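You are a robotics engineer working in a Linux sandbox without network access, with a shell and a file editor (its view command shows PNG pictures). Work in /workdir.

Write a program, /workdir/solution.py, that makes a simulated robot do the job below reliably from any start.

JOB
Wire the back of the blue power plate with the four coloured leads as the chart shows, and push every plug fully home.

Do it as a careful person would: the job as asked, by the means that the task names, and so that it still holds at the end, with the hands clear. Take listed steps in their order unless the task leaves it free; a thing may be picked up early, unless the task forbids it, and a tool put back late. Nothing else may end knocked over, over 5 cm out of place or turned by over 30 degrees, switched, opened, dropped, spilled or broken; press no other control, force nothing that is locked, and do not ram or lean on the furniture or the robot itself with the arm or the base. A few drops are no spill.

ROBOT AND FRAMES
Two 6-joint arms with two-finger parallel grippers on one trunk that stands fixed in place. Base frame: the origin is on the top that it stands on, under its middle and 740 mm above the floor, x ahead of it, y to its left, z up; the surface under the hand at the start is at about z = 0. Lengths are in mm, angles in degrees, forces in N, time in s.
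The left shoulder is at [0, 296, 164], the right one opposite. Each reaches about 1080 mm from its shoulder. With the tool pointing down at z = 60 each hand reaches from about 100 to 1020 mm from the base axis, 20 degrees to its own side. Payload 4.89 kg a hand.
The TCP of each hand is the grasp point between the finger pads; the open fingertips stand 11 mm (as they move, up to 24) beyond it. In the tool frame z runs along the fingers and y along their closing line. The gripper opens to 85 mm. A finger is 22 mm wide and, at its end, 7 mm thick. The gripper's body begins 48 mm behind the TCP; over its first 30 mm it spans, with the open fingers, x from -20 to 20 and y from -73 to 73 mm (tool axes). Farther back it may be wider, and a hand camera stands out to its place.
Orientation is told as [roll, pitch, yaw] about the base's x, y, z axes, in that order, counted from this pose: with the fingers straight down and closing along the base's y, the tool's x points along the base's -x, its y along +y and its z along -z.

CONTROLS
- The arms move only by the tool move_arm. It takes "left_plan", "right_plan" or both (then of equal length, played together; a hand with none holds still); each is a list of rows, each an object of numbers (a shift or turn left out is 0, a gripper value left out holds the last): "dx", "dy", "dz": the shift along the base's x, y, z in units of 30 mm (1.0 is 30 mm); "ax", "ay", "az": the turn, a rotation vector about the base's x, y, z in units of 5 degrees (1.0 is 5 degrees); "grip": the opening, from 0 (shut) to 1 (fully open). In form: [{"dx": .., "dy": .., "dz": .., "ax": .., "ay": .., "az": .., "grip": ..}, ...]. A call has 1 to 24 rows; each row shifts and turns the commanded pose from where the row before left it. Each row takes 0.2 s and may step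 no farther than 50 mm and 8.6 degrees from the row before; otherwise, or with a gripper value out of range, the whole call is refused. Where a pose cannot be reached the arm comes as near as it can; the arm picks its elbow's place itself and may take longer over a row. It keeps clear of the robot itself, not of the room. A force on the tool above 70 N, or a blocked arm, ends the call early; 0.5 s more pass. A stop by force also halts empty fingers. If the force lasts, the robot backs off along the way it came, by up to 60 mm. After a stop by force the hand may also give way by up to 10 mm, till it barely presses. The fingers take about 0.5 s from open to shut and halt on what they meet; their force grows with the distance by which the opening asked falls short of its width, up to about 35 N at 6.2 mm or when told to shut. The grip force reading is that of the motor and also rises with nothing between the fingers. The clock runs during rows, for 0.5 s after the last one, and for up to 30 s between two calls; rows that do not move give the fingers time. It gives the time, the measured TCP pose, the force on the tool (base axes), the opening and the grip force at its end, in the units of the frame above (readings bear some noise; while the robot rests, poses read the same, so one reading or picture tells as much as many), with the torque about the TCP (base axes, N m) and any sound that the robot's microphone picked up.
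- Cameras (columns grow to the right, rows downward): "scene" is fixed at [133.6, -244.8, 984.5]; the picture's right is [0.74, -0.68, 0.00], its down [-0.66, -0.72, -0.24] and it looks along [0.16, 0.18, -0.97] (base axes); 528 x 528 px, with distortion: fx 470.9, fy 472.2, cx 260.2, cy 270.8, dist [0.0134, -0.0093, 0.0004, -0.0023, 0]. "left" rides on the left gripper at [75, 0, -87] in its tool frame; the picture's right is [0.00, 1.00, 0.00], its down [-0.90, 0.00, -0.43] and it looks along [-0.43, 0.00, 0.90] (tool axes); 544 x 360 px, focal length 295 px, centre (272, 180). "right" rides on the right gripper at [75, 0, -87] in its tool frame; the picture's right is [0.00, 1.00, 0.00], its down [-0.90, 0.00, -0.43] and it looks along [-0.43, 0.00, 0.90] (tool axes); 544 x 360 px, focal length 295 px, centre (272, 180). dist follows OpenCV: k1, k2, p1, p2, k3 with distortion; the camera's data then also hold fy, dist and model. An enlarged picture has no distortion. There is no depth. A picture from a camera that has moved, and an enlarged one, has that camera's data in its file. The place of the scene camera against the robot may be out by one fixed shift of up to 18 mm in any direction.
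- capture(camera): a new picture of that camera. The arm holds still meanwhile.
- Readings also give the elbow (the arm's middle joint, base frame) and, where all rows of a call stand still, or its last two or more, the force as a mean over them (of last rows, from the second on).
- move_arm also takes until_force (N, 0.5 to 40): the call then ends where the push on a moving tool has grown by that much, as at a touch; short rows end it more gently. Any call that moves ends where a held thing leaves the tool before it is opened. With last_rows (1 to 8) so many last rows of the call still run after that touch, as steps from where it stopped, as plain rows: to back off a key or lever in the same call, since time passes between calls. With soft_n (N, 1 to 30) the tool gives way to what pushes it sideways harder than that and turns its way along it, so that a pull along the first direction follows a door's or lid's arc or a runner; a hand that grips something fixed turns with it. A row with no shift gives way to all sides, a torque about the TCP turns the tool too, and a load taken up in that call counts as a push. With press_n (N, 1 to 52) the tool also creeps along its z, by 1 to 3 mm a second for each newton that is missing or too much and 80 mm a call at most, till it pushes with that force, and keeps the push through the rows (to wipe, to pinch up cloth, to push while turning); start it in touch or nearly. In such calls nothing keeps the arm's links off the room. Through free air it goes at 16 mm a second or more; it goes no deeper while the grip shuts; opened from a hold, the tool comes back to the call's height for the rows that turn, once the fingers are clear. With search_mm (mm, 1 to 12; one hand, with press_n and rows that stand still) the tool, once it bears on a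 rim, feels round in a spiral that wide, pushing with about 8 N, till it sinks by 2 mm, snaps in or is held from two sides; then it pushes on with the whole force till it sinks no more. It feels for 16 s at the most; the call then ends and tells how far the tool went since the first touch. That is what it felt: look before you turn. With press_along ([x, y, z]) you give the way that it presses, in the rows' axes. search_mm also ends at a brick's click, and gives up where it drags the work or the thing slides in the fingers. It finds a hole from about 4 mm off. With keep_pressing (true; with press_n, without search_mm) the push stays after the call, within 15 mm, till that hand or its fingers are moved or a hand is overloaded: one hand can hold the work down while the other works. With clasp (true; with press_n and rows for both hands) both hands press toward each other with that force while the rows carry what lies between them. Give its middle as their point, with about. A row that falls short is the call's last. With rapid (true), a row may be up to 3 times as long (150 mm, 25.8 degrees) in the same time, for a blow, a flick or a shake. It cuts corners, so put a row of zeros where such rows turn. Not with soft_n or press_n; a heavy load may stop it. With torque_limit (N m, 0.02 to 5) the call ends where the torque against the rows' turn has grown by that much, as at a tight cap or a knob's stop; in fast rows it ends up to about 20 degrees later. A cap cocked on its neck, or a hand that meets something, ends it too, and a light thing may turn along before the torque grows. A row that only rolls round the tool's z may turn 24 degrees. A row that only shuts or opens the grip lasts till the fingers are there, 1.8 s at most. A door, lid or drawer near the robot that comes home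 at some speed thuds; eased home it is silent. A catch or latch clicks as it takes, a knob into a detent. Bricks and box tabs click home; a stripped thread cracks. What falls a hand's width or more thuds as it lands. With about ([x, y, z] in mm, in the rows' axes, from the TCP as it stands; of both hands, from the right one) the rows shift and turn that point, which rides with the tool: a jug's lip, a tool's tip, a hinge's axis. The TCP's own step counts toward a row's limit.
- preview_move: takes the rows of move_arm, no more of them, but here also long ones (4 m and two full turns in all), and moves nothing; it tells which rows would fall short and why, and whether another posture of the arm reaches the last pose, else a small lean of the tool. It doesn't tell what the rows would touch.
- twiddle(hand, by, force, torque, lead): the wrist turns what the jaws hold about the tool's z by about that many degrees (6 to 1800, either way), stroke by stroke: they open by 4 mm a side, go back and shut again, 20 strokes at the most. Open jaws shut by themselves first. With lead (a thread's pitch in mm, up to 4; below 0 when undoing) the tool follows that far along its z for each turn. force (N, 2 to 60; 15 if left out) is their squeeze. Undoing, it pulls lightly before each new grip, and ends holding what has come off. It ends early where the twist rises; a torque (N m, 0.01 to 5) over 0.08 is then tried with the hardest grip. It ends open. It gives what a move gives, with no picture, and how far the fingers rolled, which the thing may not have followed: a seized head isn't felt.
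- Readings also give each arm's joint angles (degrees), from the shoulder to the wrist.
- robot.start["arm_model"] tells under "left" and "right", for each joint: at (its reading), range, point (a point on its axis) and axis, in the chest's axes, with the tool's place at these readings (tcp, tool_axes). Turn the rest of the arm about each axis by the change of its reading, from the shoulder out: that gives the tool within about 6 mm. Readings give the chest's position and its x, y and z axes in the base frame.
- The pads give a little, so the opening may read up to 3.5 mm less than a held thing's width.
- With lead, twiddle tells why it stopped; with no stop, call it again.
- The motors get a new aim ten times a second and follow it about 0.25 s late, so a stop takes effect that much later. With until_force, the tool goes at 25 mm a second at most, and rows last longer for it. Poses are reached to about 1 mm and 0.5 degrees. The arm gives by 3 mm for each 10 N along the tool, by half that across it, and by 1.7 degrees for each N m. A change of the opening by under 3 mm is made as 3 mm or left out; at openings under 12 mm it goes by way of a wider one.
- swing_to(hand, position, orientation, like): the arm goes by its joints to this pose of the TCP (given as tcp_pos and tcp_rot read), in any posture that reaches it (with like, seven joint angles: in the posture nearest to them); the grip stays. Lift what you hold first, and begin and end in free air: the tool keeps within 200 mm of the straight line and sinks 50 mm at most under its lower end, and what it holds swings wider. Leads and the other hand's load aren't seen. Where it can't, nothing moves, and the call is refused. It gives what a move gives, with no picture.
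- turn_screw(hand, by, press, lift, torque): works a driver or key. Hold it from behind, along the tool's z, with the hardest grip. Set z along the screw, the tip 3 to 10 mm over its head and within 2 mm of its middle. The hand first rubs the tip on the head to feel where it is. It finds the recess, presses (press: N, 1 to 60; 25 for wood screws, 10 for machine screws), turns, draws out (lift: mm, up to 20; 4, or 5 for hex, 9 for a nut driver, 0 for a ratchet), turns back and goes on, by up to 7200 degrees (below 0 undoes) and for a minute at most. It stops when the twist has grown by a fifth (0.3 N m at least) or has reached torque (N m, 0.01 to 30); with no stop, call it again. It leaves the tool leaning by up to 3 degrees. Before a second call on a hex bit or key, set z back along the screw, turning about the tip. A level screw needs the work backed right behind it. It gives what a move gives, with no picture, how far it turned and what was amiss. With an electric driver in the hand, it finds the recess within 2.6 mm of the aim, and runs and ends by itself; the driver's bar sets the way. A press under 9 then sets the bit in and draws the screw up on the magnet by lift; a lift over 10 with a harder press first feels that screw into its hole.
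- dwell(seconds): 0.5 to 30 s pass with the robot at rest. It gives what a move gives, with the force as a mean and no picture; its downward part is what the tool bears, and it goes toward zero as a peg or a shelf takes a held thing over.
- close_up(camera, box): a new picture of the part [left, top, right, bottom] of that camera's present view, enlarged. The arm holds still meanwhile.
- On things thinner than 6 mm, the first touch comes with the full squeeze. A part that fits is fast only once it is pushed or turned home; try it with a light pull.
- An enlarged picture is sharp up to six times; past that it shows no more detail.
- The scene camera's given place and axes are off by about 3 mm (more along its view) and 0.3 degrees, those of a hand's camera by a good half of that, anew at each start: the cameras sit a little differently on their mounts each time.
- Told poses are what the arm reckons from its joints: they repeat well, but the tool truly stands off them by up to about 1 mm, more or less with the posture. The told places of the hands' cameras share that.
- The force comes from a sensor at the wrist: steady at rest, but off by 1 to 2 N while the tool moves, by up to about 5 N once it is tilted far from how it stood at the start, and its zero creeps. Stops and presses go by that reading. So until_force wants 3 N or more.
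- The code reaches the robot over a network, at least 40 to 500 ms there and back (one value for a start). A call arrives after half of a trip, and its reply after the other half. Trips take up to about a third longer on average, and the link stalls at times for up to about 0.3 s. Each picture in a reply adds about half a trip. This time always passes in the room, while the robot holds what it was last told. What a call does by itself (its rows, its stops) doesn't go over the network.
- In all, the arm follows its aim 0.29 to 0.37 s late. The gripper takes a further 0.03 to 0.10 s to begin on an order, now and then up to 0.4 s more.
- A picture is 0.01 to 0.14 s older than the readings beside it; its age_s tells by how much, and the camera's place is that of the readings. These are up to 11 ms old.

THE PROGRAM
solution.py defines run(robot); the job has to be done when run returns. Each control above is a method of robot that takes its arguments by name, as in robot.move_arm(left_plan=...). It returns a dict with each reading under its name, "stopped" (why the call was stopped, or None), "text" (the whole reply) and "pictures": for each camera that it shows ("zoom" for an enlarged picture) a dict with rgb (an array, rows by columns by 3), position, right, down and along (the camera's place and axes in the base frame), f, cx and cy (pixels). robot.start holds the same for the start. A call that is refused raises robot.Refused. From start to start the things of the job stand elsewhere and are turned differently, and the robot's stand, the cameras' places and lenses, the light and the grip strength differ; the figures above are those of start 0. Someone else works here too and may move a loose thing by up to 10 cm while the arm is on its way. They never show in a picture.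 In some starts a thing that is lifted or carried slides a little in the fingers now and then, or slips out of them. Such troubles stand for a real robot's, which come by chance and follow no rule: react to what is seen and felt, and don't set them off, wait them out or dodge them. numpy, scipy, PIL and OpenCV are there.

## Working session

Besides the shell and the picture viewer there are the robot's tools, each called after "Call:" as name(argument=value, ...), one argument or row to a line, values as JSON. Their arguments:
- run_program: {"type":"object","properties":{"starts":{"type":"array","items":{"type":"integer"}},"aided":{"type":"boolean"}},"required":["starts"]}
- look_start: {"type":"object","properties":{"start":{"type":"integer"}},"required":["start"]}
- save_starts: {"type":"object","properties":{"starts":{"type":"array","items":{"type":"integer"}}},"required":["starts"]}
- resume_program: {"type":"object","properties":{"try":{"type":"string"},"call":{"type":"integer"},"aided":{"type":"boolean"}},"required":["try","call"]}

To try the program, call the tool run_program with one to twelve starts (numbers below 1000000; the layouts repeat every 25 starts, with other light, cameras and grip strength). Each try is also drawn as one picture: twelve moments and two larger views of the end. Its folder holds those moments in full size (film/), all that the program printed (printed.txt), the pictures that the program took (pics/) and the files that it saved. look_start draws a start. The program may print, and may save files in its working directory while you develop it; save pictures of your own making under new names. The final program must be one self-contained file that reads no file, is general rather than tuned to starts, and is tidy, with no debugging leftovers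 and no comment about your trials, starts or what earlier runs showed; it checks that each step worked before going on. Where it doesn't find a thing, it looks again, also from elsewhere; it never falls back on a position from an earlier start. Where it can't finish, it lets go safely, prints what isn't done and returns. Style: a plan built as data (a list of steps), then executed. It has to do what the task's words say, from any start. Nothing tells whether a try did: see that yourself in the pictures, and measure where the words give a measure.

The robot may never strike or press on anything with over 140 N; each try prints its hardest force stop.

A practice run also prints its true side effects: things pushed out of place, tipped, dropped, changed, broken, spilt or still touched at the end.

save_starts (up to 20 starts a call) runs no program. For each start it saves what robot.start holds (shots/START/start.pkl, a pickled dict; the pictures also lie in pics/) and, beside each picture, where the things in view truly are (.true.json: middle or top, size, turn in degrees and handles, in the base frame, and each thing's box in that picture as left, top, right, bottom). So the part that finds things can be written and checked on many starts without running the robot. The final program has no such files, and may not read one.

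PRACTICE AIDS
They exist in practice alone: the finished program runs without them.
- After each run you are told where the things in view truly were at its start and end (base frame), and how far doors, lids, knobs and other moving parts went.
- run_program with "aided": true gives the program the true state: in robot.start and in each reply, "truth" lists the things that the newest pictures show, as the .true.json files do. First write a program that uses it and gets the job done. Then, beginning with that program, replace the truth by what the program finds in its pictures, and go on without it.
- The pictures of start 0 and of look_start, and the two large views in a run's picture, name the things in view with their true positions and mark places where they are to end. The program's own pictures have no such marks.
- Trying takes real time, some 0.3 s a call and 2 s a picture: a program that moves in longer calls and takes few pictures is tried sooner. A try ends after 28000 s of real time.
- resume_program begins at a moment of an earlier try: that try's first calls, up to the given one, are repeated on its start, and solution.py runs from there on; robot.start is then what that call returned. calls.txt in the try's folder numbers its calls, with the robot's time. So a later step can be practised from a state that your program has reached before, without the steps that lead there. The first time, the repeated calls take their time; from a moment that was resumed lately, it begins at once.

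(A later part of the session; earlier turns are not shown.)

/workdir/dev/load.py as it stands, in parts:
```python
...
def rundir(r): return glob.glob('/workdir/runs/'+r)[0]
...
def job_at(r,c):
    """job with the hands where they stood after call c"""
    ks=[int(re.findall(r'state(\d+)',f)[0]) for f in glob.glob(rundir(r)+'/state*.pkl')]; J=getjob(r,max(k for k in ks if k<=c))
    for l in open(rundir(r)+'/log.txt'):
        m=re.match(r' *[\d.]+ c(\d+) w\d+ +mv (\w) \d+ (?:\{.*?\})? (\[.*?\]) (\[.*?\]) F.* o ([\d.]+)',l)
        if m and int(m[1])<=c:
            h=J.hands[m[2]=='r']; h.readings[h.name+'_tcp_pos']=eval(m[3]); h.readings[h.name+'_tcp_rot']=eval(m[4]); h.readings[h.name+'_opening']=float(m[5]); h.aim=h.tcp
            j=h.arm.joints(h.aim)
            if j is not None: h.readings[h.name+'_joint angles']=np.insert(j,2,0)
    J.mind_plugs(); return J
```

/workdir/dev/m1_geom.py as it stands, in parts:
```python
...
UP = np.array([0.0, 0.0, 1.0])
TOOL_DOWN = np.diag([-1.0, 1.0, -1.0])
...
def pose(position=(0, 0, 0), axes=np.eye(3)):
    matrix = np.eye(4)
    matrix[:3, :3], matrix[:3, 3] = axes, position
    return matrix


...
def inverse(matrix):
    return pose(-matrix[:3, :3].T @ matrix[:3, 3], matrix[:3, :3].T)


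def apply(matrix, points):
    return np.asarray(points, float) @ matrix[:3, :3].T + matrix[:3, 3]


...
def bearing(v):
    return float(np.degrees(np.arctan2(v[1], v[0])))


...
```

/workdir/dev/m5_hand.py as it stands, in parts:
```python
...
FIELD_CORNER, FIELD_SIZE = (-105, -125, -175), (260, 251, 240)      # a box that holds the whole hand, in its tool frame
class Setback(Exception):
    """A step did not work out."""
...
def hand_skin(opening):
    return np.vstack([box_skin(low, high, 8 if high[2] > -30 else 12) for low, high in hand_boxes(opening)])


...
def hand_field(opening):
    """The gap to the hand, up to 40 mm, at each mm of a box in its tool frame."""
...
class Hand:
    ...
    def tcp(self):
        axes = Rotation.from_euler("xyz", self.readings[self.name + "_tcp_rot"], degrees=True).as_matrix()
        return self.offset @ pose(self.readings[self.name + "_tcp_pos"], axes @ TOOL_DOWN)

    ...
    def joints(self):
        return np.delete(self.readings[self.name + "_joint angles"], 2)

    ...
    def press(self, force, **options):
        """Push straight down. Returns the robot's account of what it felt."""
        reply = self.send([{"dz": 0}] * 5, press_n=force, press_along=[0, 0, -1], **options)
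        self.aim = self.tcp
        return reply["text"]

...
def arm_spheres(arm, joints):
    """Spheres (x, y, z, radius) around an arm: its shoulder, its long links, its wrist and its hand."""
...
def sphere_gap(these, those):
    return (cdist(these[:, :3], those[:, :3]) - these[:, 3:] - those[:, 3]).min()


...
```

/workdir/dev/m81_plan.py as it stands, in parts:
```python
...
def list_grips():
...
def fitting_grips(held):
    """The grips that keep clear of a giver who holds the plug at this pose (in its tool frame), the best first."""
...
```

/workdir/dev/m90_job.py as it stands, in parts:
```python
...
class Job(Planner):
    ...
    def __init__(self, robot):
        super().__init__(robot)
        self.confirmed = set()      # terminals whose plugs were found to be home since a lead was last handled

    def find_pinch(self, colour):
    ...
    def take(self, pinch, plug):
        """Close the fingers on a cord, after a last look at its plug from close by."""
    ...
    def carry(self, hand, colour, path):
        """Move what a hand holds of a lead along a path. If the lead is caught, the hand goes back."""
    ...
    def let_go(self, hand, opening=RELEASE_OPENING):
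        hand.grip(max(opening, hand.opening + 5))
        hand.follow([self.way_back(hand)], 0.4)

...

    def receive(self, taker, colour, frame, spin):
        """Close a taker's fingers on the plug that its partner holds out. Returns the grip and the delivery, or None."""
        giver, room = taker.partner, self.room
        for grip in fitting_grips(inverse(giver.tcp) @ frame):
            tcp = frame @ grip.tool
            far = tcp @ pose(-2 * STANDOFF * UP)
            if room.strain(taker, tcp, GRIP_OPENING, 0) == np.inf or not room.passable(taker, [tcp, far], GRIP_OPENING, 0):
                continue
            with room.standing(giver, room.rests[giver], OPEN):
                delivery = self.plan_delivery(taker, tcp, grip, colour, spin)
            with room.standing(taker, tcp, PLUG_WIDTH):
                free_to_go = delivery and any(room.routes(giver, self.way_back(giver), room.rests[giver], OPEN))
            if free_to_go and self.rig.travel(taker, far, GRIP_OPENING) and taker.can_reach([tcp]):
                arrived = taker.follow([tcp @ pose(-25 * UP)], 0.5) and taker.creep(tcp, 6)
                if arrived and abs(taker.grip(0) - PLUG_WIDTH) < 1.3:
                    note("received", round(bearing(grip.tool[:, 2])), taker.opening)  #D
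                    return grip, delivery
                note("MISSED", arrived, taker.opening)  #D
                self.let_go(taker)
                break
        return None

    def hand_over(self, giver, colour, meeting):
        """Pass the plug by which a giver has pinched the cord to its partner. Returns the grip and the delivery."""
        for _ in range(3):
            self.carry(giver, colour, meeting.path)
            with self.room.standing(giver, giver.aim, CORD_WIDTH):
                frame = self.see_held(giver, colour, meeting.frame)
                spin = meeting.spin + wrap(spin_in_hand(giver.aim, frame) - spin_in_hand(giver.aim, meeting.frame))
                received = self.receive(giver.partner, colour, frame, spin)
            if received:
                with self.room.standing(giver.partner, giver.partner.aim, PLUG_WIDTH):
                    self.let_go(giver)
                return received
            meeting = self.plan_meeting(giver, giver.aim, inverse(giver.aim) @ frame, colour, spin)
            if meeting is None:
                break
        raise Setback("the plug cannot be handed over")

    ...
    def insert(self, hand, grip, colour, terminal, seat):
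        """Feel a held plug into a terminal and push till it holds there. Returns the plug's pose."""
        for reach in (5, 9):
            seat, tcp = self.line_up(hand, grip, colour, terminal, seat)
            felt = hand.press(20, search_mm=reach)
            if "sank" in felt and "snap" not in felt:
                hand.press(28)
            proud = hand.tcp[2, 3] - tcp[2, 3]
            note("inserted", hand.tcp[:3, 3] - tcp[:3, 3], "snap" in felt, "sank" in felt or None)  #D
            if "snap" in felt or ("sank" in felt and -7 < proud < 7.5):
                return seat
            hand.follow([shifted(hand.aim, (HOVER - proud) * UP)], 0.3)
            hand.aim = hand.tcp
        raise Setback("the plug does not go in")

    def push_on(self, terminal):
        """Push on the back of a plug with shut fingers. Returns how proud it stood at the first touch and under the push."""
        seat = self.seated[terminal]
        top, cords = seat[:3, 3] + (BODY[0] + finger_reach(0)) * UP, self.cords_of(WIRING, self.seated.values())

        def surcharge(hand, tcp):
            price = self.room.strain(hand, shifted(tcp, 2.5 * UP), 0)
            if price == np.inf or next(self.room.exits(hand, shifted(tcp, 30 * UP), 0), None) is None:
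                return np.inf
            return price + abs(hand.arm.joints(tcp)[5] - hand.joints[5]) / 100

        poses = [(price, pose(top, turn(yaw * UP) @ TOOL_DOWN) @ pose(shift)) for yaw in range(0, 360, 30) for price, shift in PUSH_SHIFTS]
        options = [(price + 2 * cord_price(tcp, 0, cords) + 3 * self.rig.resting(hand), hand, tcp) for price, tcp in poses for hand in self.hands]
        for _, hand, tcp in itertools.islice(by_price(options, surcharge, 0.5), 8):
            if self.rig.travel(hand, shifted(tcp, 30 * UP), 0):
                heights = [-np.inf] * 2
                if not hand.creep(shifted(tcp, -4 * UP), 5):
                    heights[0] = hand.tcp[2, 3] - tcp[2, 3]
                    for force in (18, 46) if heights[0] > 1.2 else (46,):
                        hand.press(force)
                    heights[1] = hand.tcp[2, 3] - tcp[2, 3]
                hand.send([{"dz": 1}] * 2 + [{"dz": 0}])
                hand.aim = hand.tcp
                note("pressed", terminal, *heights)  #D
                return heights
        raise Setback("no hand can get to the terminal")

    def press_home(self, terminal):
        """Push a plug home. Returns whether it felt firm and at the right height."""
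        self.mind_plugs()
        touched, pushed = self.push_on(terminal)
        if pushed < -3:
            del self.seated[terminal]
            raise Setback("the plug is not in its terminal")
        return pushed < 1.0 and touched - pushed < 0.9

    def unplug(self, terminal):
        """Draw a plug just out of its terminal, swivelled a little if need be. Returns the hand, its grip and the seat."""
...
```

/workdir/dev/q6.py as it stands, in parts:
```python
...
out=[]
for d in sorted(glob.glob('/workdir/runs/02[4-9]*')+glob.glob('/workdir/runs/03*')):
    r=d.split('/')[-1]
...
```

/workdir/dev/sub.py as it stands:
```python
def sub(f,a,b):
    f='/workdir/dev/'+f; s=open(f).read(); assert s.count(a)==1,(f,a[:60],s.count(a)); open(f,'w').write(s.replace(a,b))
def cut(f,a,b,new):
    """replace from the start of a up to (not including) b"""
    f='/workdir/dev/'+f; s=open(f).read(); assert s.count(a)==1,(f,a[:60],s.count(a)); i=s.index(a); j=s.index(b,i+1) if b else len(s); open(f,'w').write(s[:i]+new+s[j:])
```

```bash
cd /workdir/dev; cat > q5.py <<'E'
from load import *
for d in sorted(glob.glob('/workdir/runs/02[4-9]*')+glob.glob('/workdir/runs/031*')):
    r=d.split('/')[-1]; mv=[]; n=0
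    for l in open(d+'/log.txt'):
        m=re.match(r' *[\d.]+ c(\d+) w\d+ +mv (\w) \d+ (\{.*?\})? (\[.*?\]) (\[.*?\]) F (\[.*?\]).* o ([\d.]+)',l)
        if m: mv.append((int(m[1]),m[3],pose(eval(m[4]),Rotation.from_euler('xyz',eval(m[5]),degrees=True).as_matrix()@TOOL_DOWN),np.array(eval(m[6]))))
        if 'received' in l: last=l
        if 'by pin' in l or ' held ' in l: seen=l.split(None,3)[3].strip()
        if 'MISSED' in l:
            k=max(i for i,x in enumerate(mv) if x[1] and '6' in x[1]); j=k
            while mv[j][1]: j-=1
            print(r,mv[k][0],l.split()[-2:],(inverse(mv[j][2])@mv[k][2])[:3,3].round(1),(mv[k][3]@mv[k][2][:3,:3]).round(1),re.sub(r' +',' ',seen)[:120])
E
python3 q5.py; cat ../runs/02[4-9]*/log.txt ../runs/031*/log.txt | grep -c received; sed -n 1,110p m81_plan.py
```

```text
031_start200 474 ['True', '13.3'] [-0.3 -0.4 24.8] [2.2 1.3 0.1] by pin [109] red 0.85 [1. 1. 0.26 0.97] d [ 1.09 2.52 -0.14] [-3.31 -0.79 -0.83]
031_start200 486 ['True', '13.3'] [ 0.7  0.3 24.5] [ 1.9  0.3 -0.4] by pin [110] red 0.84 [1. 1. 0.24 0.97] d [1.83 2.31 0.26] [-1.35 -0.24 -1.66]
031_start201 731 ['False', '23.2'] [ 1.1 -1.1 19.1] [-0.5  1.9 -1.8] by pin [166] green 0.66 [0.85 0.34 0.33 0.91] d [0.07 0.37 0.16] [ 1.05 -0.83 -1.69]
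031_start201 742 ['False', '23.2'] [-0.4  0.1 19.8] [-1.4  0.8 -1.5] by pin [167] green 0.64 [0.84 0.31 0.33 0.91] d [1.59 0.07 0.69] [ 1.75 -1.09 -1.86]
031_start209 112 ['False', '23.1'] [ 0.2 -1.7 17.4] [ 0.4 -0.9 -0.5] by pin [31] yellow 0.7 [0.93 0.34 0.33 0.97] d [0.06 0.64 0.06] [-1.37 0.11 -0.42]
031_start209 123 ['False', '23.7'] [ 0.5 -0.1 18.9] [ 0.5 -0.1 -0.3] by pin [32] yellow 0.69 [0.9 0.38 0.33 0.97] d [0.79 0.43 0.44] [-2.11 -0.44 -0.53]
031_start209 134 ['False', '22.8'] [ 0.2  0.  20.4] [ 0.7 -0.4 -0.3] by pin [33] yellow 0.69 [0.86 0.44 0.33 0.97] d [1.82 0.53 0.96] [-1.72 -1.32 -0.25]
031_start215 811 ['True', '14.8'] [ 0.3 -1.1 25.4] [ 0.6  0.7 -0.8] held [200, 201, 202] red 0.62 [0.81 0.32 0.25 0.95] d [ 0.17 -1.97 -8.71] [97.16 36.53 45.07]
031_start223 880 ['True', '18.2'] [-1.3  0.  22.9] [-1.   2.4 -0.6] held [202, 203, 204] red 0.73 [0.83 0.77 0.28 0.99] d [-3.28 -0.09 -2.71] [11.37 -4.64 -2.34]
194


# ---------------------------------------------------------------- ways to hold and carry a lead
# One hand, the giver, pinches a plug's pin, or the cord beside it, and holds the plug out.
# The other, the taker, grips the plug from behind by its broad faces and puts it into its terminal.

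Grip = namedtuple("Grip", "price tool")                         # tool: the tool's pose in the plug's frame
Pinch = namedtuple("Pinch", "price hand tcp opening")
Stretch = namedtuple("Stretch", "price line shifts depth settings spared barred")   # what to pinch, and points to keep off
Meeting = namedtuple("Meeting", "price grip frame spin path")   # the plug's pose and spin there, and the giver's way
Seat = namedtuple("Seat", "price terminal frame yaw spin")      # the plug's pose, the taker's yaw and the spin due
CORD_WIDTH, PLUG_WIDTH = 4.0, 2 * BODY[2]
GRIP_OPENING, RELEASE_OPENING = 23.0, 19.0
HANDOVER_MOMENTS = ([(CORD_WIDTH, 0, GRIP_OPENING, back) for back in (0, 15, 35)]       # each hand's opening and way back
                    + [(RELEASE_OPENING, back, PLUG_WIDTH, 0) for back in (0, 20, 45)])
PINCH_SETTINGS = ((22.0, 0, 0), (14.0, 0, 0.8), (14.0, 2.5, 1.5), (14.0, -2.5, 1.5))     # opening, shift aside, price
STANDOFF = 50.0             # how far the fingers come and go along their own length
HOVER = 26.0                # how far over its seat a plug is checked before it goes in
SKIM = 11.3                 # how far over its seat a plug's pin just clears the terminal
REMEDIES = ["unwind", "sweep out", "unwind", "sweep across", "sweep out"]       # for a cord under a plug, in this order
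TUG_SLANTS = 2 * (70, -70, 70, -70, 35, -35, 0)      # the ways to pull a caught lead, from square to the plate's side
PUSH_SHIFTS = [(0, (0, 0, 0)), (1.5, (9, 0, 0)), (1.5, (-9, 0, 0)), (2, (0, 5, 0)), (2, (0, -5, 0))]       # price, fingers off centre
PLUG_BOXES = [(-BODY - 1, BODY + 1), ((BOOT_X - 3, 7, -3.5), (BOOT_X + 3, 15, 3.5))]
PLUG_CORE = box_skin(1.5 - BODY, BODY - 1.5, 4)
PIN_LINE = np.linspace((11, 0, 0), (18, 0, 0), 8)
WHOLE_PLUG = [(np.linspace((-9, 2.5, 0), (9, 2.5, 0), 8), 28.0), (np.linspace((5, -7, 0), (5, 7, 0), 8), 36.0)]     # middle line, opening


def list_grips():
    grips = []
    for slant, edge, side in itertools.product(range(-30, 61, 15), (5, 8, 11), (-1, 1)):
        along, across = heading(slant), heading(slant + 90)
        tip = np.array([3.5, edge, 0]) - 11 * np.abs(across)
        grips.append(Grip((slant / 35) ** 2 + (11 - edge) / 10,
                          pose(tip - finger_reach(PLUG_WIDTH) * along, axes_from(along, side * across))))
    return grips


GRIPS = list_grips()


def fitting_grips(held):
    """The grips that keep clear of a giver who holds the plug at this pose (in its tool frame), the best first."""
    def tightness(tool):
        gap = np.inf
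        for giver, back, taker, behind in HANDOVER_MOMENTS:
            gap = min(gap, gap_to_hand(inverse(held @ tool @ pose(-behind * UP)) @ pose(-back * UP), giver, hand_skin(round(taker))))
            if gap < 1:
                return np.inf
        return 2 * ramp(gap, 5, 1)

    known = []
    for price, tool in by_price(GRIPS, tightness):
        if not any(np.allclose(tool[:3, :3], axes) for axes in known):
            known.append(tool[:3, :3])
            yield Grip(price, tool)


def pinch_poses(room, stretch):
    """Ways (price, tool pose, opening) to put the fingertips around a stretch, with the tool's x along it."""
    middle, along = stretch.line.mean(axis=0), unit(stretch.line[-1] - stretch.line[0])
    square = axes_from(along, -UP + 1e-6)[:, ::-1] * [1, -1, 1]
    for roll, pitch, skew in itertools.product(range(-180, 180, 15), range(-60, 61, 15), (0, -15, 15)):
        axes = square @ turn([roll, 0, 0]) @ turn([0, pitch, 0]) @ turn(skew * UP)
        price = stretch.price + 6 * (1 + axes[2, 2]) + (pitch / 40) ** 2 + abs(skew) / 15
        for (opening, aside, extra), shift in itertools.product(stretch.settings, stretch.shifts if axes[2, 2] < -0.6 else ()):
            tip = middle + axes @ (shift, aside, stretch.depth)
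            tips = tip + lattice((-11, 0, 11), (-opening / 2 - 7, 0, opening / 2 + 7), [0]).reshape(-1, 3) @ axes.T
            tip = tip + axes[:, 2] * max(0, (room.height(tips) - tips[:, 2]).max()) / axes[2, 2]
            x, y, z = ((stretch.line - tip) @ axes).T
            hold = ramp(-z, 0.5, 4) @ (np.abs(x) < 11)
            if hold > 1.5 and np.abs(y).max() < opening / 2 - 3:
                yield price + extra + 4 * ramp(hold, 5.5, 1.5), pose(tip - finger_reach(opening) * axes[:, 2], axes), opening


def cord_stretch(price, line, others, barred=NO_POINTS):
    bend = gap_to_segment(line, line[0], line[-1]).max()
    return Stretch(price + bend / 2, line, (0,), 8, PINCH_SETTINGS, others[cdist(others, line).min(axis=1) > 5], barred)


def list_pinches(room, hands, stretches, cost, plug=None):
    """The best clear pinch of one of these stretches for each hand and side of its camera.

    cost(tcp, opening) rates what else is in the way. If a plug is given, the other hand should be able to get at it.
    """
    def surcharge(hand, tcp, opening, stretch):
        if depths_in_hand(tcp, opening, stretch.barred)[0].max(initial=-9) > -1:
            return np.inf
        price = cord_price(tcp, opening, np.vstack([stretch.spared, stretch.barred])) + cost(tcp, opening)
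        for place in (shifted(tcp, 1.5 * UP), tcp @ pose(-STANDOFF * UP)):
            price = price + room.strain(hand, place, opening) / 2 if price < 12 else np.inf
        if price < np.inf:
            skin = apply(shifted(tcp, 1.5 * UP), hand_skin(round(opening)))
            price += min(2, sum(np.any(skin[:, 2] < room.height(skin + 2 * heading(a))) for a in range(0, 360, 90)))
            if plug is not None:
                price += min(next(fitting_grips(once_pinched(inverse(tcp) @ plug.frame)), Grip(5, None)).price, 5)
        return price

    ways, pinches = [(*way, stretch) for stretch in stretches for way in pinch_poses(room, stretch)], []
    for hand, flip in itertools.product(hands, (0, 180)):
        flipped = pose(axes=turn(flip * UP))
        options = [(price + (flip == 0), hand, tcp @ flipped, *rest) for price, tcp, *rest in ways]
        pinches += [Pinch(*best[:4]) for best in itertools.islice(by_price(options, surcharge, 0.3), 1)]
    return pinches


def leaning(hand, point, lean, yaw):
    """Tool axes for a hand whose fingers lean away from its arm's base, toward a point."""
    return turn(lean * unit(np.cross(point - hand.arm.base, UP))) @ turn(yaw * UP) @ TOOL_DOWN
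```

```bash
cd /workdir/dev; cat > q5.py <<'E'
from load import *
def closest(J,t,g,ext):
    T=t.tcp@pose(ext*UP); sk=hand_skin(23); P=apply(T,sk); Q=apply(inverse(g.tcp),P)
    cells = np.rint(Q - FIELD_CORNER).astype(int); D=hand_field(4).take(np.ravel_multi_index(cells.T, FIELD_SIZE, mode="clip"))
    far=sk[:,2]<-30
    a=arm_spheres(t.arm,t.arm.joints(T)); b=arm_spheres(g.arm,g.arm.joints(g.tcp))
    k=np.flatnonzero(far)[D[far].argmin()]; k2=np.flatnonzero(~far)[D[~far].argmin()]
    return 'near',D[k2],sk[k2].round(),Q[k2].round(),'far',D[k],sk[k].round(),Q[k].round(),'w',round(sphere_gap(a[2],b[2])),round(sphere_gap(a[3],b[2])),round(sphere_gap(a[2],b[3])),'rel',(inverse(g.tcp)@T)[:3,3].round(1),(inverse(g.tcp)@T)[:3,0].round(2)
for r,c,e in (('031_start209',112,7.6),('031_start209',123,6),('031_start209',134,4.6),('031_start201',731,6),('031_start201',742,5)):
    J=job_at(r,c); t,g=sorted(J.hands,key=lambda h:-h.opening); print(r,c,t.name,*closest(J,t,g,e))
n=0
for r in ('031_start209','031_start201'):
    for l in open(rundir(r)+'/log.txt'):
        if 'received' in l:
            c=int(l.split()[1][1:]); J=job_at(r,c); t,g=sorted(J.hands,key=lambda h:-h.opening); print('ok',r,c,t.name,*closest(J,t,g,0))
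E
python3 q5.py; sed -n 110,200p m81_plan.py
```

```text
031_start209 112 left near 7 [-12. -20.  24.] [20. 10. -3.] far 5 [-23. -78. -71.] [116.  19. -63.] w 159 78 86 rel [45.1 -0.1 16.8] [ 0.01 -1.    0.06]
031_start209 123 left near 7 [-12. -20.  24.] [22. 10. -3.] far 6 [-23. -78. -71.] [117.  18. -62.] w 160 79 87 rel [46.4 -0.2 17.2] [ 0.   -1.    0.06]
031_start209 134 left near 7 [-12. -20.  24.] [23. 12. -3.] far 5 [-23. -78. -71.] [118.  19. -63.] w 161 80 88 rel [47.9  1.  16.9] [-0.   -1.    0.06]
031_start201 731 right near 7 [-12.  11.  24.] [19.  9. 32.] far 6 [ 23. -78. -71.] [114.  -1. -62.] w 160 80 87 rel [43.3  0.9 19.1] [ 0.   -0.97 -0.26]
031_start201 742 right near 7 [ 12. -20.  24.] [20. -6. -3.] far 5 [ 23. -78. -71.] [115.  -1. -63.] w 160 80 87 rel [44.7  1.  18.6] [ 0.   -0.97 -0.26]
ok 031_start209 343 right near 6 [-12.  11.  24.] [18. -9.  6.] far 5 [-23.  78. -71.] [113.  -6. -63.] w 158 78 85 rel [42.5  0.6 18.5] [0.   0.98 0.2 ]
ok 031_start209 480 left near 15 [-17.   6. -10.] [ -6. -23.  40.] far 21 [-18.  -6. -36.] [-33. -31.  41.] w 158 121 85 rel [  0.8 -16.9  58.8] [ 0.17 -0.29  0.94]
ok 031_start209 650 left near 7 [-12. -20.  24.] [-19. -13.   0.] far 22 [ 12. -66. -35.] [-76.   7. -51.] w 154 75 119 rel [-44.8  -0.6  17.6] [-0.01  1.   -0.06]
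ok 031_start209 737 right near 6 [-12.  11.  24.] [ 18. -13.   9.] far 6 [ 23.  78. -71.] [113.  16. -62.] w 158 78 85 rel [42.6 -0.2 18.4] [ 0.    1.   -0.08]
ok 031_start209 855 right near 11 [-12. -15.  24.] [ 23. -18.  13.] far 4 [-64.  12. -83.] [118. -11. -64.] w 144 97 69 rel [50.  -3.3 16.8] [0.22 0.17 0.96]
ok 031_start209 1020 right near 6 [-12.  11.  24.] [18. -6.  5.] far 11 [-23.  78. -48.] [ 93.  19. -57.] w 163 86 91 rel [42.2 -0.8 20.6] [-0.04  0.87  0.5 ]
ok 031_start209 1117 left near 6 [-12.  11.  24.] [17. 14. 31.] far 31 [-23. -78. -48.] [110.  16. -37.] w 188 102 120 rel [42.8  0.8 28.1] [-0.02 -1.    0.09]
ok 031_start209 1217 left near 11 [-12.  11.  24.] [ 23. -10.  36.] far 20 [-18. -14. -36.] [-32.  25.  42.] w 174 126 88 rel [ 3.6  3.9 52.6] [ 0.18 -0.06  0.98]
ok 031_start201 122 right near 6 [-12.  11.  24.] [-18. -12.  30.] far 24 [ 23. -66. -35.] [-77.  19. -49.] w 157 77 117 rel [-42.7  -1.1  18.6] [-0.01  1.   -0.04]
ok 031_start201 206 right near 8 [-4. 11. 24.] [16. -9. 33.] far 40 [-18.   6. -43.] [68. -5. 79.] w 216 116 127 rel [39.1  1.5 41.5] [ 0.5  -0.   -0.87]
ok 031_start201 306 right near 5 [-12.  11.  24.] [ 17. -11.   7.] far 8 [-23.  78. -71.] [113. -22. -60.] w 158 77 85 rel [41.9  0.7 18. ] [0.   1.   0.01]
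ok 031_start201 386 right near 5 [-12.  11.  24.] [ 17. -14.   8.] far 9 [-23.  78. -71.] [113. -23. -59.] w 159 79 87 rel [41.6 -2.2 19.5] [0.   1.   0.03]
ok 031_start201 490 left near 7 [-12.  11.  24.] [19. 13. 30.] far 9 [-23. -78. -71.] [115.  24. -59.] w 160 80 87 rel [43.6  1.2 19.5] [ 0.01 -1.    0.01]
ok 031_start201 572 left near 8 [ 4. 11. 24.] [20. -4. 32.] far 10 [ 23. -78. -71.] [116.  -1. -58.] w 164 84 91 rel [44.3  2.4 22.9] [ 0.   -0.97 -0.24]
ok 031_start201 763 right near 6 [ -4. -15.  24.] [ 18. -16.  24.] far 40 [-18.   6. -43.] [ 91. -12.  21.] w 189 106 121 rel [44.4 -4.3 28.5] [-0.18  0.35  0.92]
ok 031_start201 855 left near 5 [ -4. -15.  24.] [-17.  15.  29.] far 39 [ 11.   6. -36.] [-51.  -7.  80.] w 233 121 128 rel [-33.    0.3  47.9] [ 0.7  -0.08  0.71]


def held_by_pin(held):
    return bool(np.all(np.abs(apply(held, PIN_LINE[-2]) - 12 * UP) < (11, 4, 12)))


def once_pinched(held):
    """How a plug at this pose in the tool frame sits once the fingers have shut: a pin comes to lie flat between them."""
    if not held_by_pin(held):
        return held
    middle = apply(held, PIN_LINE.mean(axis=0))
    return shifted(turned_about(held, middle, turn_onto(held[:3, 0], held[:3, 0] * [1, 0, 1])), middle * [0, -1, 0])


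def seat_frame(plate, terminal, angle):
    """The pose of a plug that is home in a terminal, with its boot at this angle to the plate's length."""
    return plate @ pose(TERMINALS[terminal] + BODY[0] * UP, np.column_stack([-UP, heading(angle), heading(angle - 90)]))


def crowding(terminal, angle, taken):
    """A price for a cord that leaves a terminal at this angle to the plate's length, toward others and above all free ones."""
    hole = TERMINALS[terminal]
    return sum(ramp(gap_to_segment(other, hole, hole + 55 * heading(angle)), 30, 8) * (2 if name in taken else 5)
               for name, other in TERMINALS.items() if name != terminal)


def list_seats(plate, terminal, taken):
    """The poses for a plug in a terminal, each with a price that is low where the cord leads away from the others."""
    return [(crowding(terminal, angle, taken) + 2 * (1 - heading(angle)[1] * cord_side(terminal)), seat_frame(plate, terminal, angle))
            for angle in range(0, 360, 15)]


def cord_side(terminal):
    """On which side of the plate the slack of a terminal's lead is to lie."""
    return -1 if TERMINALS[terminal][1] < 0 else 1


def spin_of(frame):
    """How far a plug is turned about its cord, if that bends down from the boot and hangs."""
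    return bearing(turn_onto(frame[:3, 1], -UP) @ frame[:3, 0])


def spin_in_hand(tcp, frame):
    return spin_of(upright(tcp) @ inverse(tcp) @ frame)


def easy_spin(frame, anchor):
    """The spin, whole turns included, with which a plug at this pose least twists the cord to a plug at that pose."""
    spin = bearing(anchor[:, 1])
    for angle in (bearing(frame[:, 3] - anchor[:, 3]), bearing(-frame[:, 1]), spin_of(frame)):
        spin = nearest_turn(angle, spin)
    return spin


def turning_price(seat, yaw, spin):
    """The price for a hand at this yaw to turn a plug with this spin to a seat. A twisted cord curls under its plugs."""
    twist = 0 if seat.spin is None else spin + seat.yaw - yaw - seat.spin
    return abs(seat.yaw - yaw) / 150 + min(8, max(0, abs(twist) - 130) / 12)


def meeting_turns(start, taker):
    """Turns (price, rotation) that bring a giver at this pose and a taker at that pose to share the lean between them."""
    between = np.degrees(Rotation.from_matrix(turn_onto(start[:3, 2], taker[:3, 2])).as_rotvec())
    for share, sway, swing in itertools.product((0.5, 0.35, 0.65), (0, -0.35, 0.35), range(-180, 180, 20)):
        down = turn(share * between) @ start[:3, 2] + sway * unit(between)
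        yield 3 * abs(share - 0.5) + 2 * abs(sway) + abs(swing) / 150, turn(swing * UP) @ turn_onto(down, -UP)


def carry_path(room, hand, start, end, width, detours=((),)):
    """A low, clear path for a hand with a lead, by way of the first of the detours that works; or None."""
    shortest = wrap(bearing(upright(end)[:, 0]) - bearing(upright(start)[:, 0]))
    for swing, detour, level, part in itertools.product((shortest, shortest - np.copysign(360, shortest)), detours,
                                                        (CRUISE, 125, 190), (0, 1)):
        rise, sink = ([tcp, raised(tcp, min(level, max(tcp[2, 3] + 25, 115))), raised(blend(tcp, upright(tcp), part), level)]
                      for tcp in (start, end))
        stops = np.array([rise[2][:3, 3], *([x, y, max(z, level)] for x, y, z in detour), sink[2][:3, 3]])
        run = np.cumsum(np.append(0, np.linalg.norm(np.diff(stops, axis=0), axis=1) + 1))
        unswung = pose(axes=turn(-swing * UP)) @ sink[2]
        across = [pose([np.interp(at, run / run[-1], stops[:, k]) for k in range(3)],
                       turn(swing * at * UP) @ blend(rise[2], unswung, at)[:3, :3])
                  for at in np.unique(np.append(run[1:] / run[-1], (0.2, 0.4, 0.6, 0.8)))]
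        path = rise[:2] + across + sink[::-1]
        if room.passable(hand, path, width):
            return without_repeats(path)
    return None
```

```bash
cd /workdir/dev; cat > q6.py <<'E'
from load import *
for d in sorted(glob.glob('/workdir/runs/026*')+glob.glob('/workdir/runs/031*')):
    r=d.split('/')[-1]
    ks=[int(re.findall(r'state(\d+)',f)[0]) for f in glob.glob(d+'/state*.pkl')]
    s=pickle.load(open(d+'/state%d.pkl'%max(ks),'rb'))
    print(r,*[((h[4]@h[1])[:3,3].round(1),(h[4]@h[1])[:3,2].round(2)) for h in s['hands']])
E
python3 q6.py;  grep -E " c(72[6-9]|73[0-3]) " ../runs/031_start201/log.txt | cut -c1-420
```

```text
026_start152 (array([ 72.5,  -1. , -84.3]), array([-0.43,  0.  ,  0.9 ])) (array([ 76.1,   0.8, -89.8]), array([-0.43, -0.  ,  0.9 ]))
026_start153 (array([ 76.9,   0.4, -90.6]), array([-0.43,  0.  ,  0.9 ])) (array([ 73.3,  -1.1, -86.6]), array([-0.43,  0.  ,  0.9 ]))
026_start155 (array([ 72.8,  -0.8, -85.8]), array([-0.43, -0.01,  0.9 ])) (array([ 75.6,  -0. , -85.6]), array([-0.43, -0.  ,  0.9 ]))
026_start156 (array([ 74.7,   2.2, -84.2]), array([-0.43, -0.  ,  0.9 ])) (array([ 74.1,   0.5, -89.2]), array([-0.43, -0.  ,  0.9 ]))
026_start157 (array([ 74.1,   1.4, -88.4]), array([-0.43, -0.  ,  0.9 ])) (array([ 76.3,  -0.6, -90.5]), array([-0.43,  0.  ,  0.9 ]))
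026_start159 (array([ 75.9,   0.5, -86.2]), array([-0.43,  0.  ,  0.9 ])) (array([ 74.4,  -0.9, -86.1]), array([-0.43, -0.  ,  0.9 ]))
026_start160 (array([ 74.6,  -2. , -86.5]), array([-0.43, -0.  ,  0.9 ])) (array([ 75.5,  -1.1, -88.8]), array([-0.43,  0.  ,  0.9 ]))
026_start161 (array([ 74.6,  -0.7, -87. ]), array([-0.43,  0.  ,  0.9 ])) (array([ 74.8,   0.2, -86.3]), array([-0.43,  0.  ,  0.9 ]))
026_start162 (array([ 74.3,  -1.2, -86.9]), array([-0.43,  0.  ,  0.9 ])) (array([ 73.8,  -0.9, -86.1]), array([-0.43, -0.  ,  0.9 ]))
026_start166 (array([ 73.2,   0.8, -87.7]), array([-0.43, -0.  ,  0.9 ])) (array([ 72.9,  -0.3, -83.4]), array([-0.43,  0.  ,  0.9 ]))
026_start167 (array([ 74.2,   1.2, -82.6]), array([-0.43, -0.  ,  0.9 ])) (array([ 75.9,  -0.9, -89.5]), array([-0.43, -0.  ,  0.9 ]))
026_start191 (array([ 74.7,   0.7, -88.4]), array([-0.43,  0.  ,  0.9 ])) (array([ 74.3,   1.9, -87.8]), array([-0.43,  0.  ,  0.9 ]))
031_start200 (array([ 75.7,   1. , -85.8]), array([-0.43, -0.  ,  0.9 ])) (array([ 76.5,   3. , -84.7]), array([-0.43,  0.  ,  0.9 ]))
031_start201 (array([ 76.7,   1.1, -88.8]), array([-0.43,  0.  ,  0.9 ])) (array([ 74.9,   0. , -85.8]), array([-0.43,  0.  ,  0.9 ]))
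031_start204 (array([ 76.4,  -1.8, -89.6]), array([-0.43,  0.  ,  0.9 ])) (array([ 72.5,   0.4, -85. ]), array([-0.43,  0.  ,  0.9 ]))
031_start208 (array([ 75.,  -0., -86.]), array([-0.43, -0.  ,  0.9 ])) (array([ 74.9,   0.2, -85.5]), array([-0.43,  0.  ,  0.9 ]))
031_start209 (array([ 74.4,  -2.5, -86.6]), array([-0.43, -0.  ,  0.9 ])) (array([ 77.5,  -0.1, -85.3]), array([-0.43, -0.  ,  0.9 ]))
031_start213 (array([ 73.6,   0.7, -86.9]), array([-0.43, -0.  ,  0.9 ])) (array([ 75.7,  -0.7, -88. ]), array([-0.43, -0.  ,  0.9 ]))
031_start214 (array([ 75.4,   0.3, -88. ]), array([-0.43, -0.  ,  0.9 ])) (array([ 75.8,   0.1, -89.8]), array([-0.43, -0.  ,  0.9 ]))
031_start215 (array([ 74.6,  -1.9, -86.5]), array([-0.43,  0.  ,  0.9 ])) (array([ 73.4,   0.5, -86.1]), array([-0.43,  0.  ,  0.9 ]))
031_start218 (array([ 75.3,  -0.2, -87.7]), array([-0.43,  0.  ,  0.9 ])) (array([ 76.1,   0.3, -88.8]), array([-0.43,  0.  ,  0.9 ]))
031_start219 (array([ 74.2,   0.9, -88.4]), array([-0.43, -0.  ,  0.9 ])) (array([ 74.5,   1. , -85.5]), array([-0.43,  0.  ,  0.9 ]))
031_start222 (array([ 75.2,   0.4, -85.5]), array([-0.43,  0.  ,  0.9 ])) (array([ 76.8,   0.3, -86.6]), array([-0.43, -0.  ,  0.9 ]))
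031_start223 (array([ 72.5,   0.3, -85.4]), array([-0.43, -0.  ,  0.9 ])) (array([ 74.8,   1.3, -85.4]), array([-0.43,  0.  ,  0.9 ]))
1272.0 c726 w1879    view 166 left [481.17  51.14 534.73] [-0.21 -0.26 -0.94] 540
1272.0 c726 w1879 by pin [166] green 0.66 [0.85 0.34 0.33 0.91] d [0.07 0.37 0.16] [ 1.05 -0.83 -1.69]
1272.0 c726 w1879 park [-120.  130.    6.]
1277.0 c728 w1889    mv r 17  [401.7, -44.3, 505.4] [-43.7, 10.7, 152.3] F [0.1, -0.1, -0.4] [0.0, 0.0, -0.02] o 23.2
1279.0 c730 w1892    mv r 5  [435.3, -3.0, 452.5] [-43.7, 10.6, 152.3] F [-0.1, -0.7, 0.7] [-0.04, 0.04, 0.01] o 23.2
1280.9 c731 w1896    mv r 4 {'until_force': 6} [444.9, 7.7, 439.9] [-43.9, 10.6, 152.3] F [-1.6, -2.1, -0.1] [-0.02, -0.1, -0.08] o 23.2 stopped in row 4 (right hand): the force on the tool changed by as much as was asked; the commanded pose now lies on the row's line, as far along as the tool got
1280.9 c731 w1896 MISSED False 23.2
1282.0 c732 w1898    mv r 1  [444.9, 7.7, 439.9] [-43.9, 10.6, 152.3] F [-0.6, -0.4, -0.1] [-0.01, -0.06, -0.05] o 28.4
1284.3 c733 w1901    mv r 7  [400.8, -47.6, 511.0] [-43.9, 10.6, 152.3] F [-0.5, 0.4, 0.1] [-0.09, -0.03, -0.1] o 28.4
```

```bash
cd /workdir/dev; cat > e.py <<'E'
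from sub import *
f='m90_job.py'
sub(f,'''    def receive(self, taker, colour, frame, spin):
        """Close a taker's fingers on the plug that its partner holds out. Returns the grip and the delivery, or None."""
        giver, room = taker.partner, self.room
        for grip in fitting_grips(inverse(giver.tcp) @ frame):
''','''    def receive(self, taker, colour, frame, spin, missed):
        """Close a taker's fingers on the plug that its partner holds out. Returns the grip and the delivery, or None.

        missed collects the slants at which a grip has failed; these are tried last.
        """
        giver, room = taker.partner, self.room
        for grip in sorted(fitting_grips(inverse(giver.tcp) @ frame), key=lambda grip: slant_of(grip) in missed):
''')
sub(f,'''                self.let_go(taker)
                break
''','''                self.let_go(taker)
                missed.add(slant_of(grip))
                break
''')
sub(f,'''        for _ in range(3):
            self.carry(giver, colour, meeting.path)
''','''        missed = set()
        for _ in range(3):
            self.carry(giver, colour, meeting.path)
''')
sub(f,"self.receive(giver.partner, colour, frame, spin)","self.receive(giver.partner, colour, frame, spin, missed)")
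sub('m81_plan.py','''GRIPS = list_grips()

''','''GRIPS = list_grips()


def slant_of(grip):
    return round(bearing(grip.tool[:, 2]))

''')
sub(f,'''        self.confirmed = set()      # terminals whose plugs were found to be home since a lead was last handled
''','''        self.latched = set()        # terminals whose plugs have snapped in or have been pushed all the way
        self.confirmed = set()      # terminals whose plugs were found to be home since a lead was last handled
''')
sub(f,'''            if "snap" in felt or ("sank" in felt and -7 < proud < 7.5):
                return seat
''','''            if "snap" in felt or ("sank" in felt and -7 < proud < 7.5):
                self.latched = self.latched | {terminal} if "snap" in felt else self.latched - {terminal}
                return seat
''')
sub(f,'''                    for force in (18, 46) if heights[0] > 1.2 else (46,):
                        hand.press(force)
''','''                    on_cord = terminal in self.latched and 1.3 < heights[0] < 3.2
                    if not on_cord:
                        hand.press(46)
''')
sub(f,'''            raise Setback("the plug is not in its terminal")
        return pushed''','''            raise Setback("the plug is not in its terminal")
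        if pushed < 1.0:
            self.latched.add(terminal)
        return pushed''')
E
python3 e.py; grep -h "pressed" ../runs/031*/log.txt ../runs/026*/log.txt | awk '{a=$(NF-1); b=$NF; if (a>1.0) print a, b}' | sort -n | tr '\n' ';'; echo; grep -h -A12 "inserted" ../runs/031*/log.txt ../runs/026*/log.txt | grep -E "inserted|pressed" | awk '/inserted/{s=$(NF-1); next} s!=""{print s, $(NF-1), $NF; s=""}' | awk '$2>1' | sort | tr '\n' ';'
```

```text
1.01 0.11;1.01 0.51;1.02 0.32;1.02 0.62;1.04 0.04;1.04 0.64;1.05 0.15;1.05 0.65;1.08 0.18;1.2 0.5;1.22 0.22;1.25 -0.15;1.33 0.23;1.36 0.26;1.87 -0.43;1.89 -0.31;1.96 0.06;2.04 -0.36;2.1 -0.2;2.1 -0.5;2.15 -0.05;2.16 -0.14;2.18 0.18;2.23 -0.27;2.23 -0.37;2.3 2.1;2.31 0.11;2.35 -0.25;2.36 -0.84;2.49 0.29;2.51 -0.39;2.72 0.52;2.82 0.22;2.89 -0.01;3.19 0.39;3.71 0.01;4.39 0.09;4.45 -0.05;4.48 -0.02;4.55 -0.05;4.66 0.36;4.8 -0.3;5.66 -0.24;
False 1.01 0.11;False 1.02 0.32;False 1.04 0.04;False 1.05 0.15;False 1.05 0.65;False 1.08 0.18;False 1.2 0.5;False 1.22 0.22;False 1.33 0.23;False 1.36 0.26;False 1.89 -0.31;False 2.1 -0.2;False 2.3 2.1;False 2.35 -0.25;False 2.36 -0.84;False 4.39 0.09;False 4.45 -0.05;False 4.48 -0.02;False 4.55 -0.05;False 4.66 0.36;False 4.8 -0.3;False 5.66 -0.24;True 1.01 0.51;True 1.02 0.62;True 1.04 0.64;True 1.25 -0.15;True 1.96 0.06;True 2.23 -0.37;True 2.72 0.52;True 3.71 0.01;
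```

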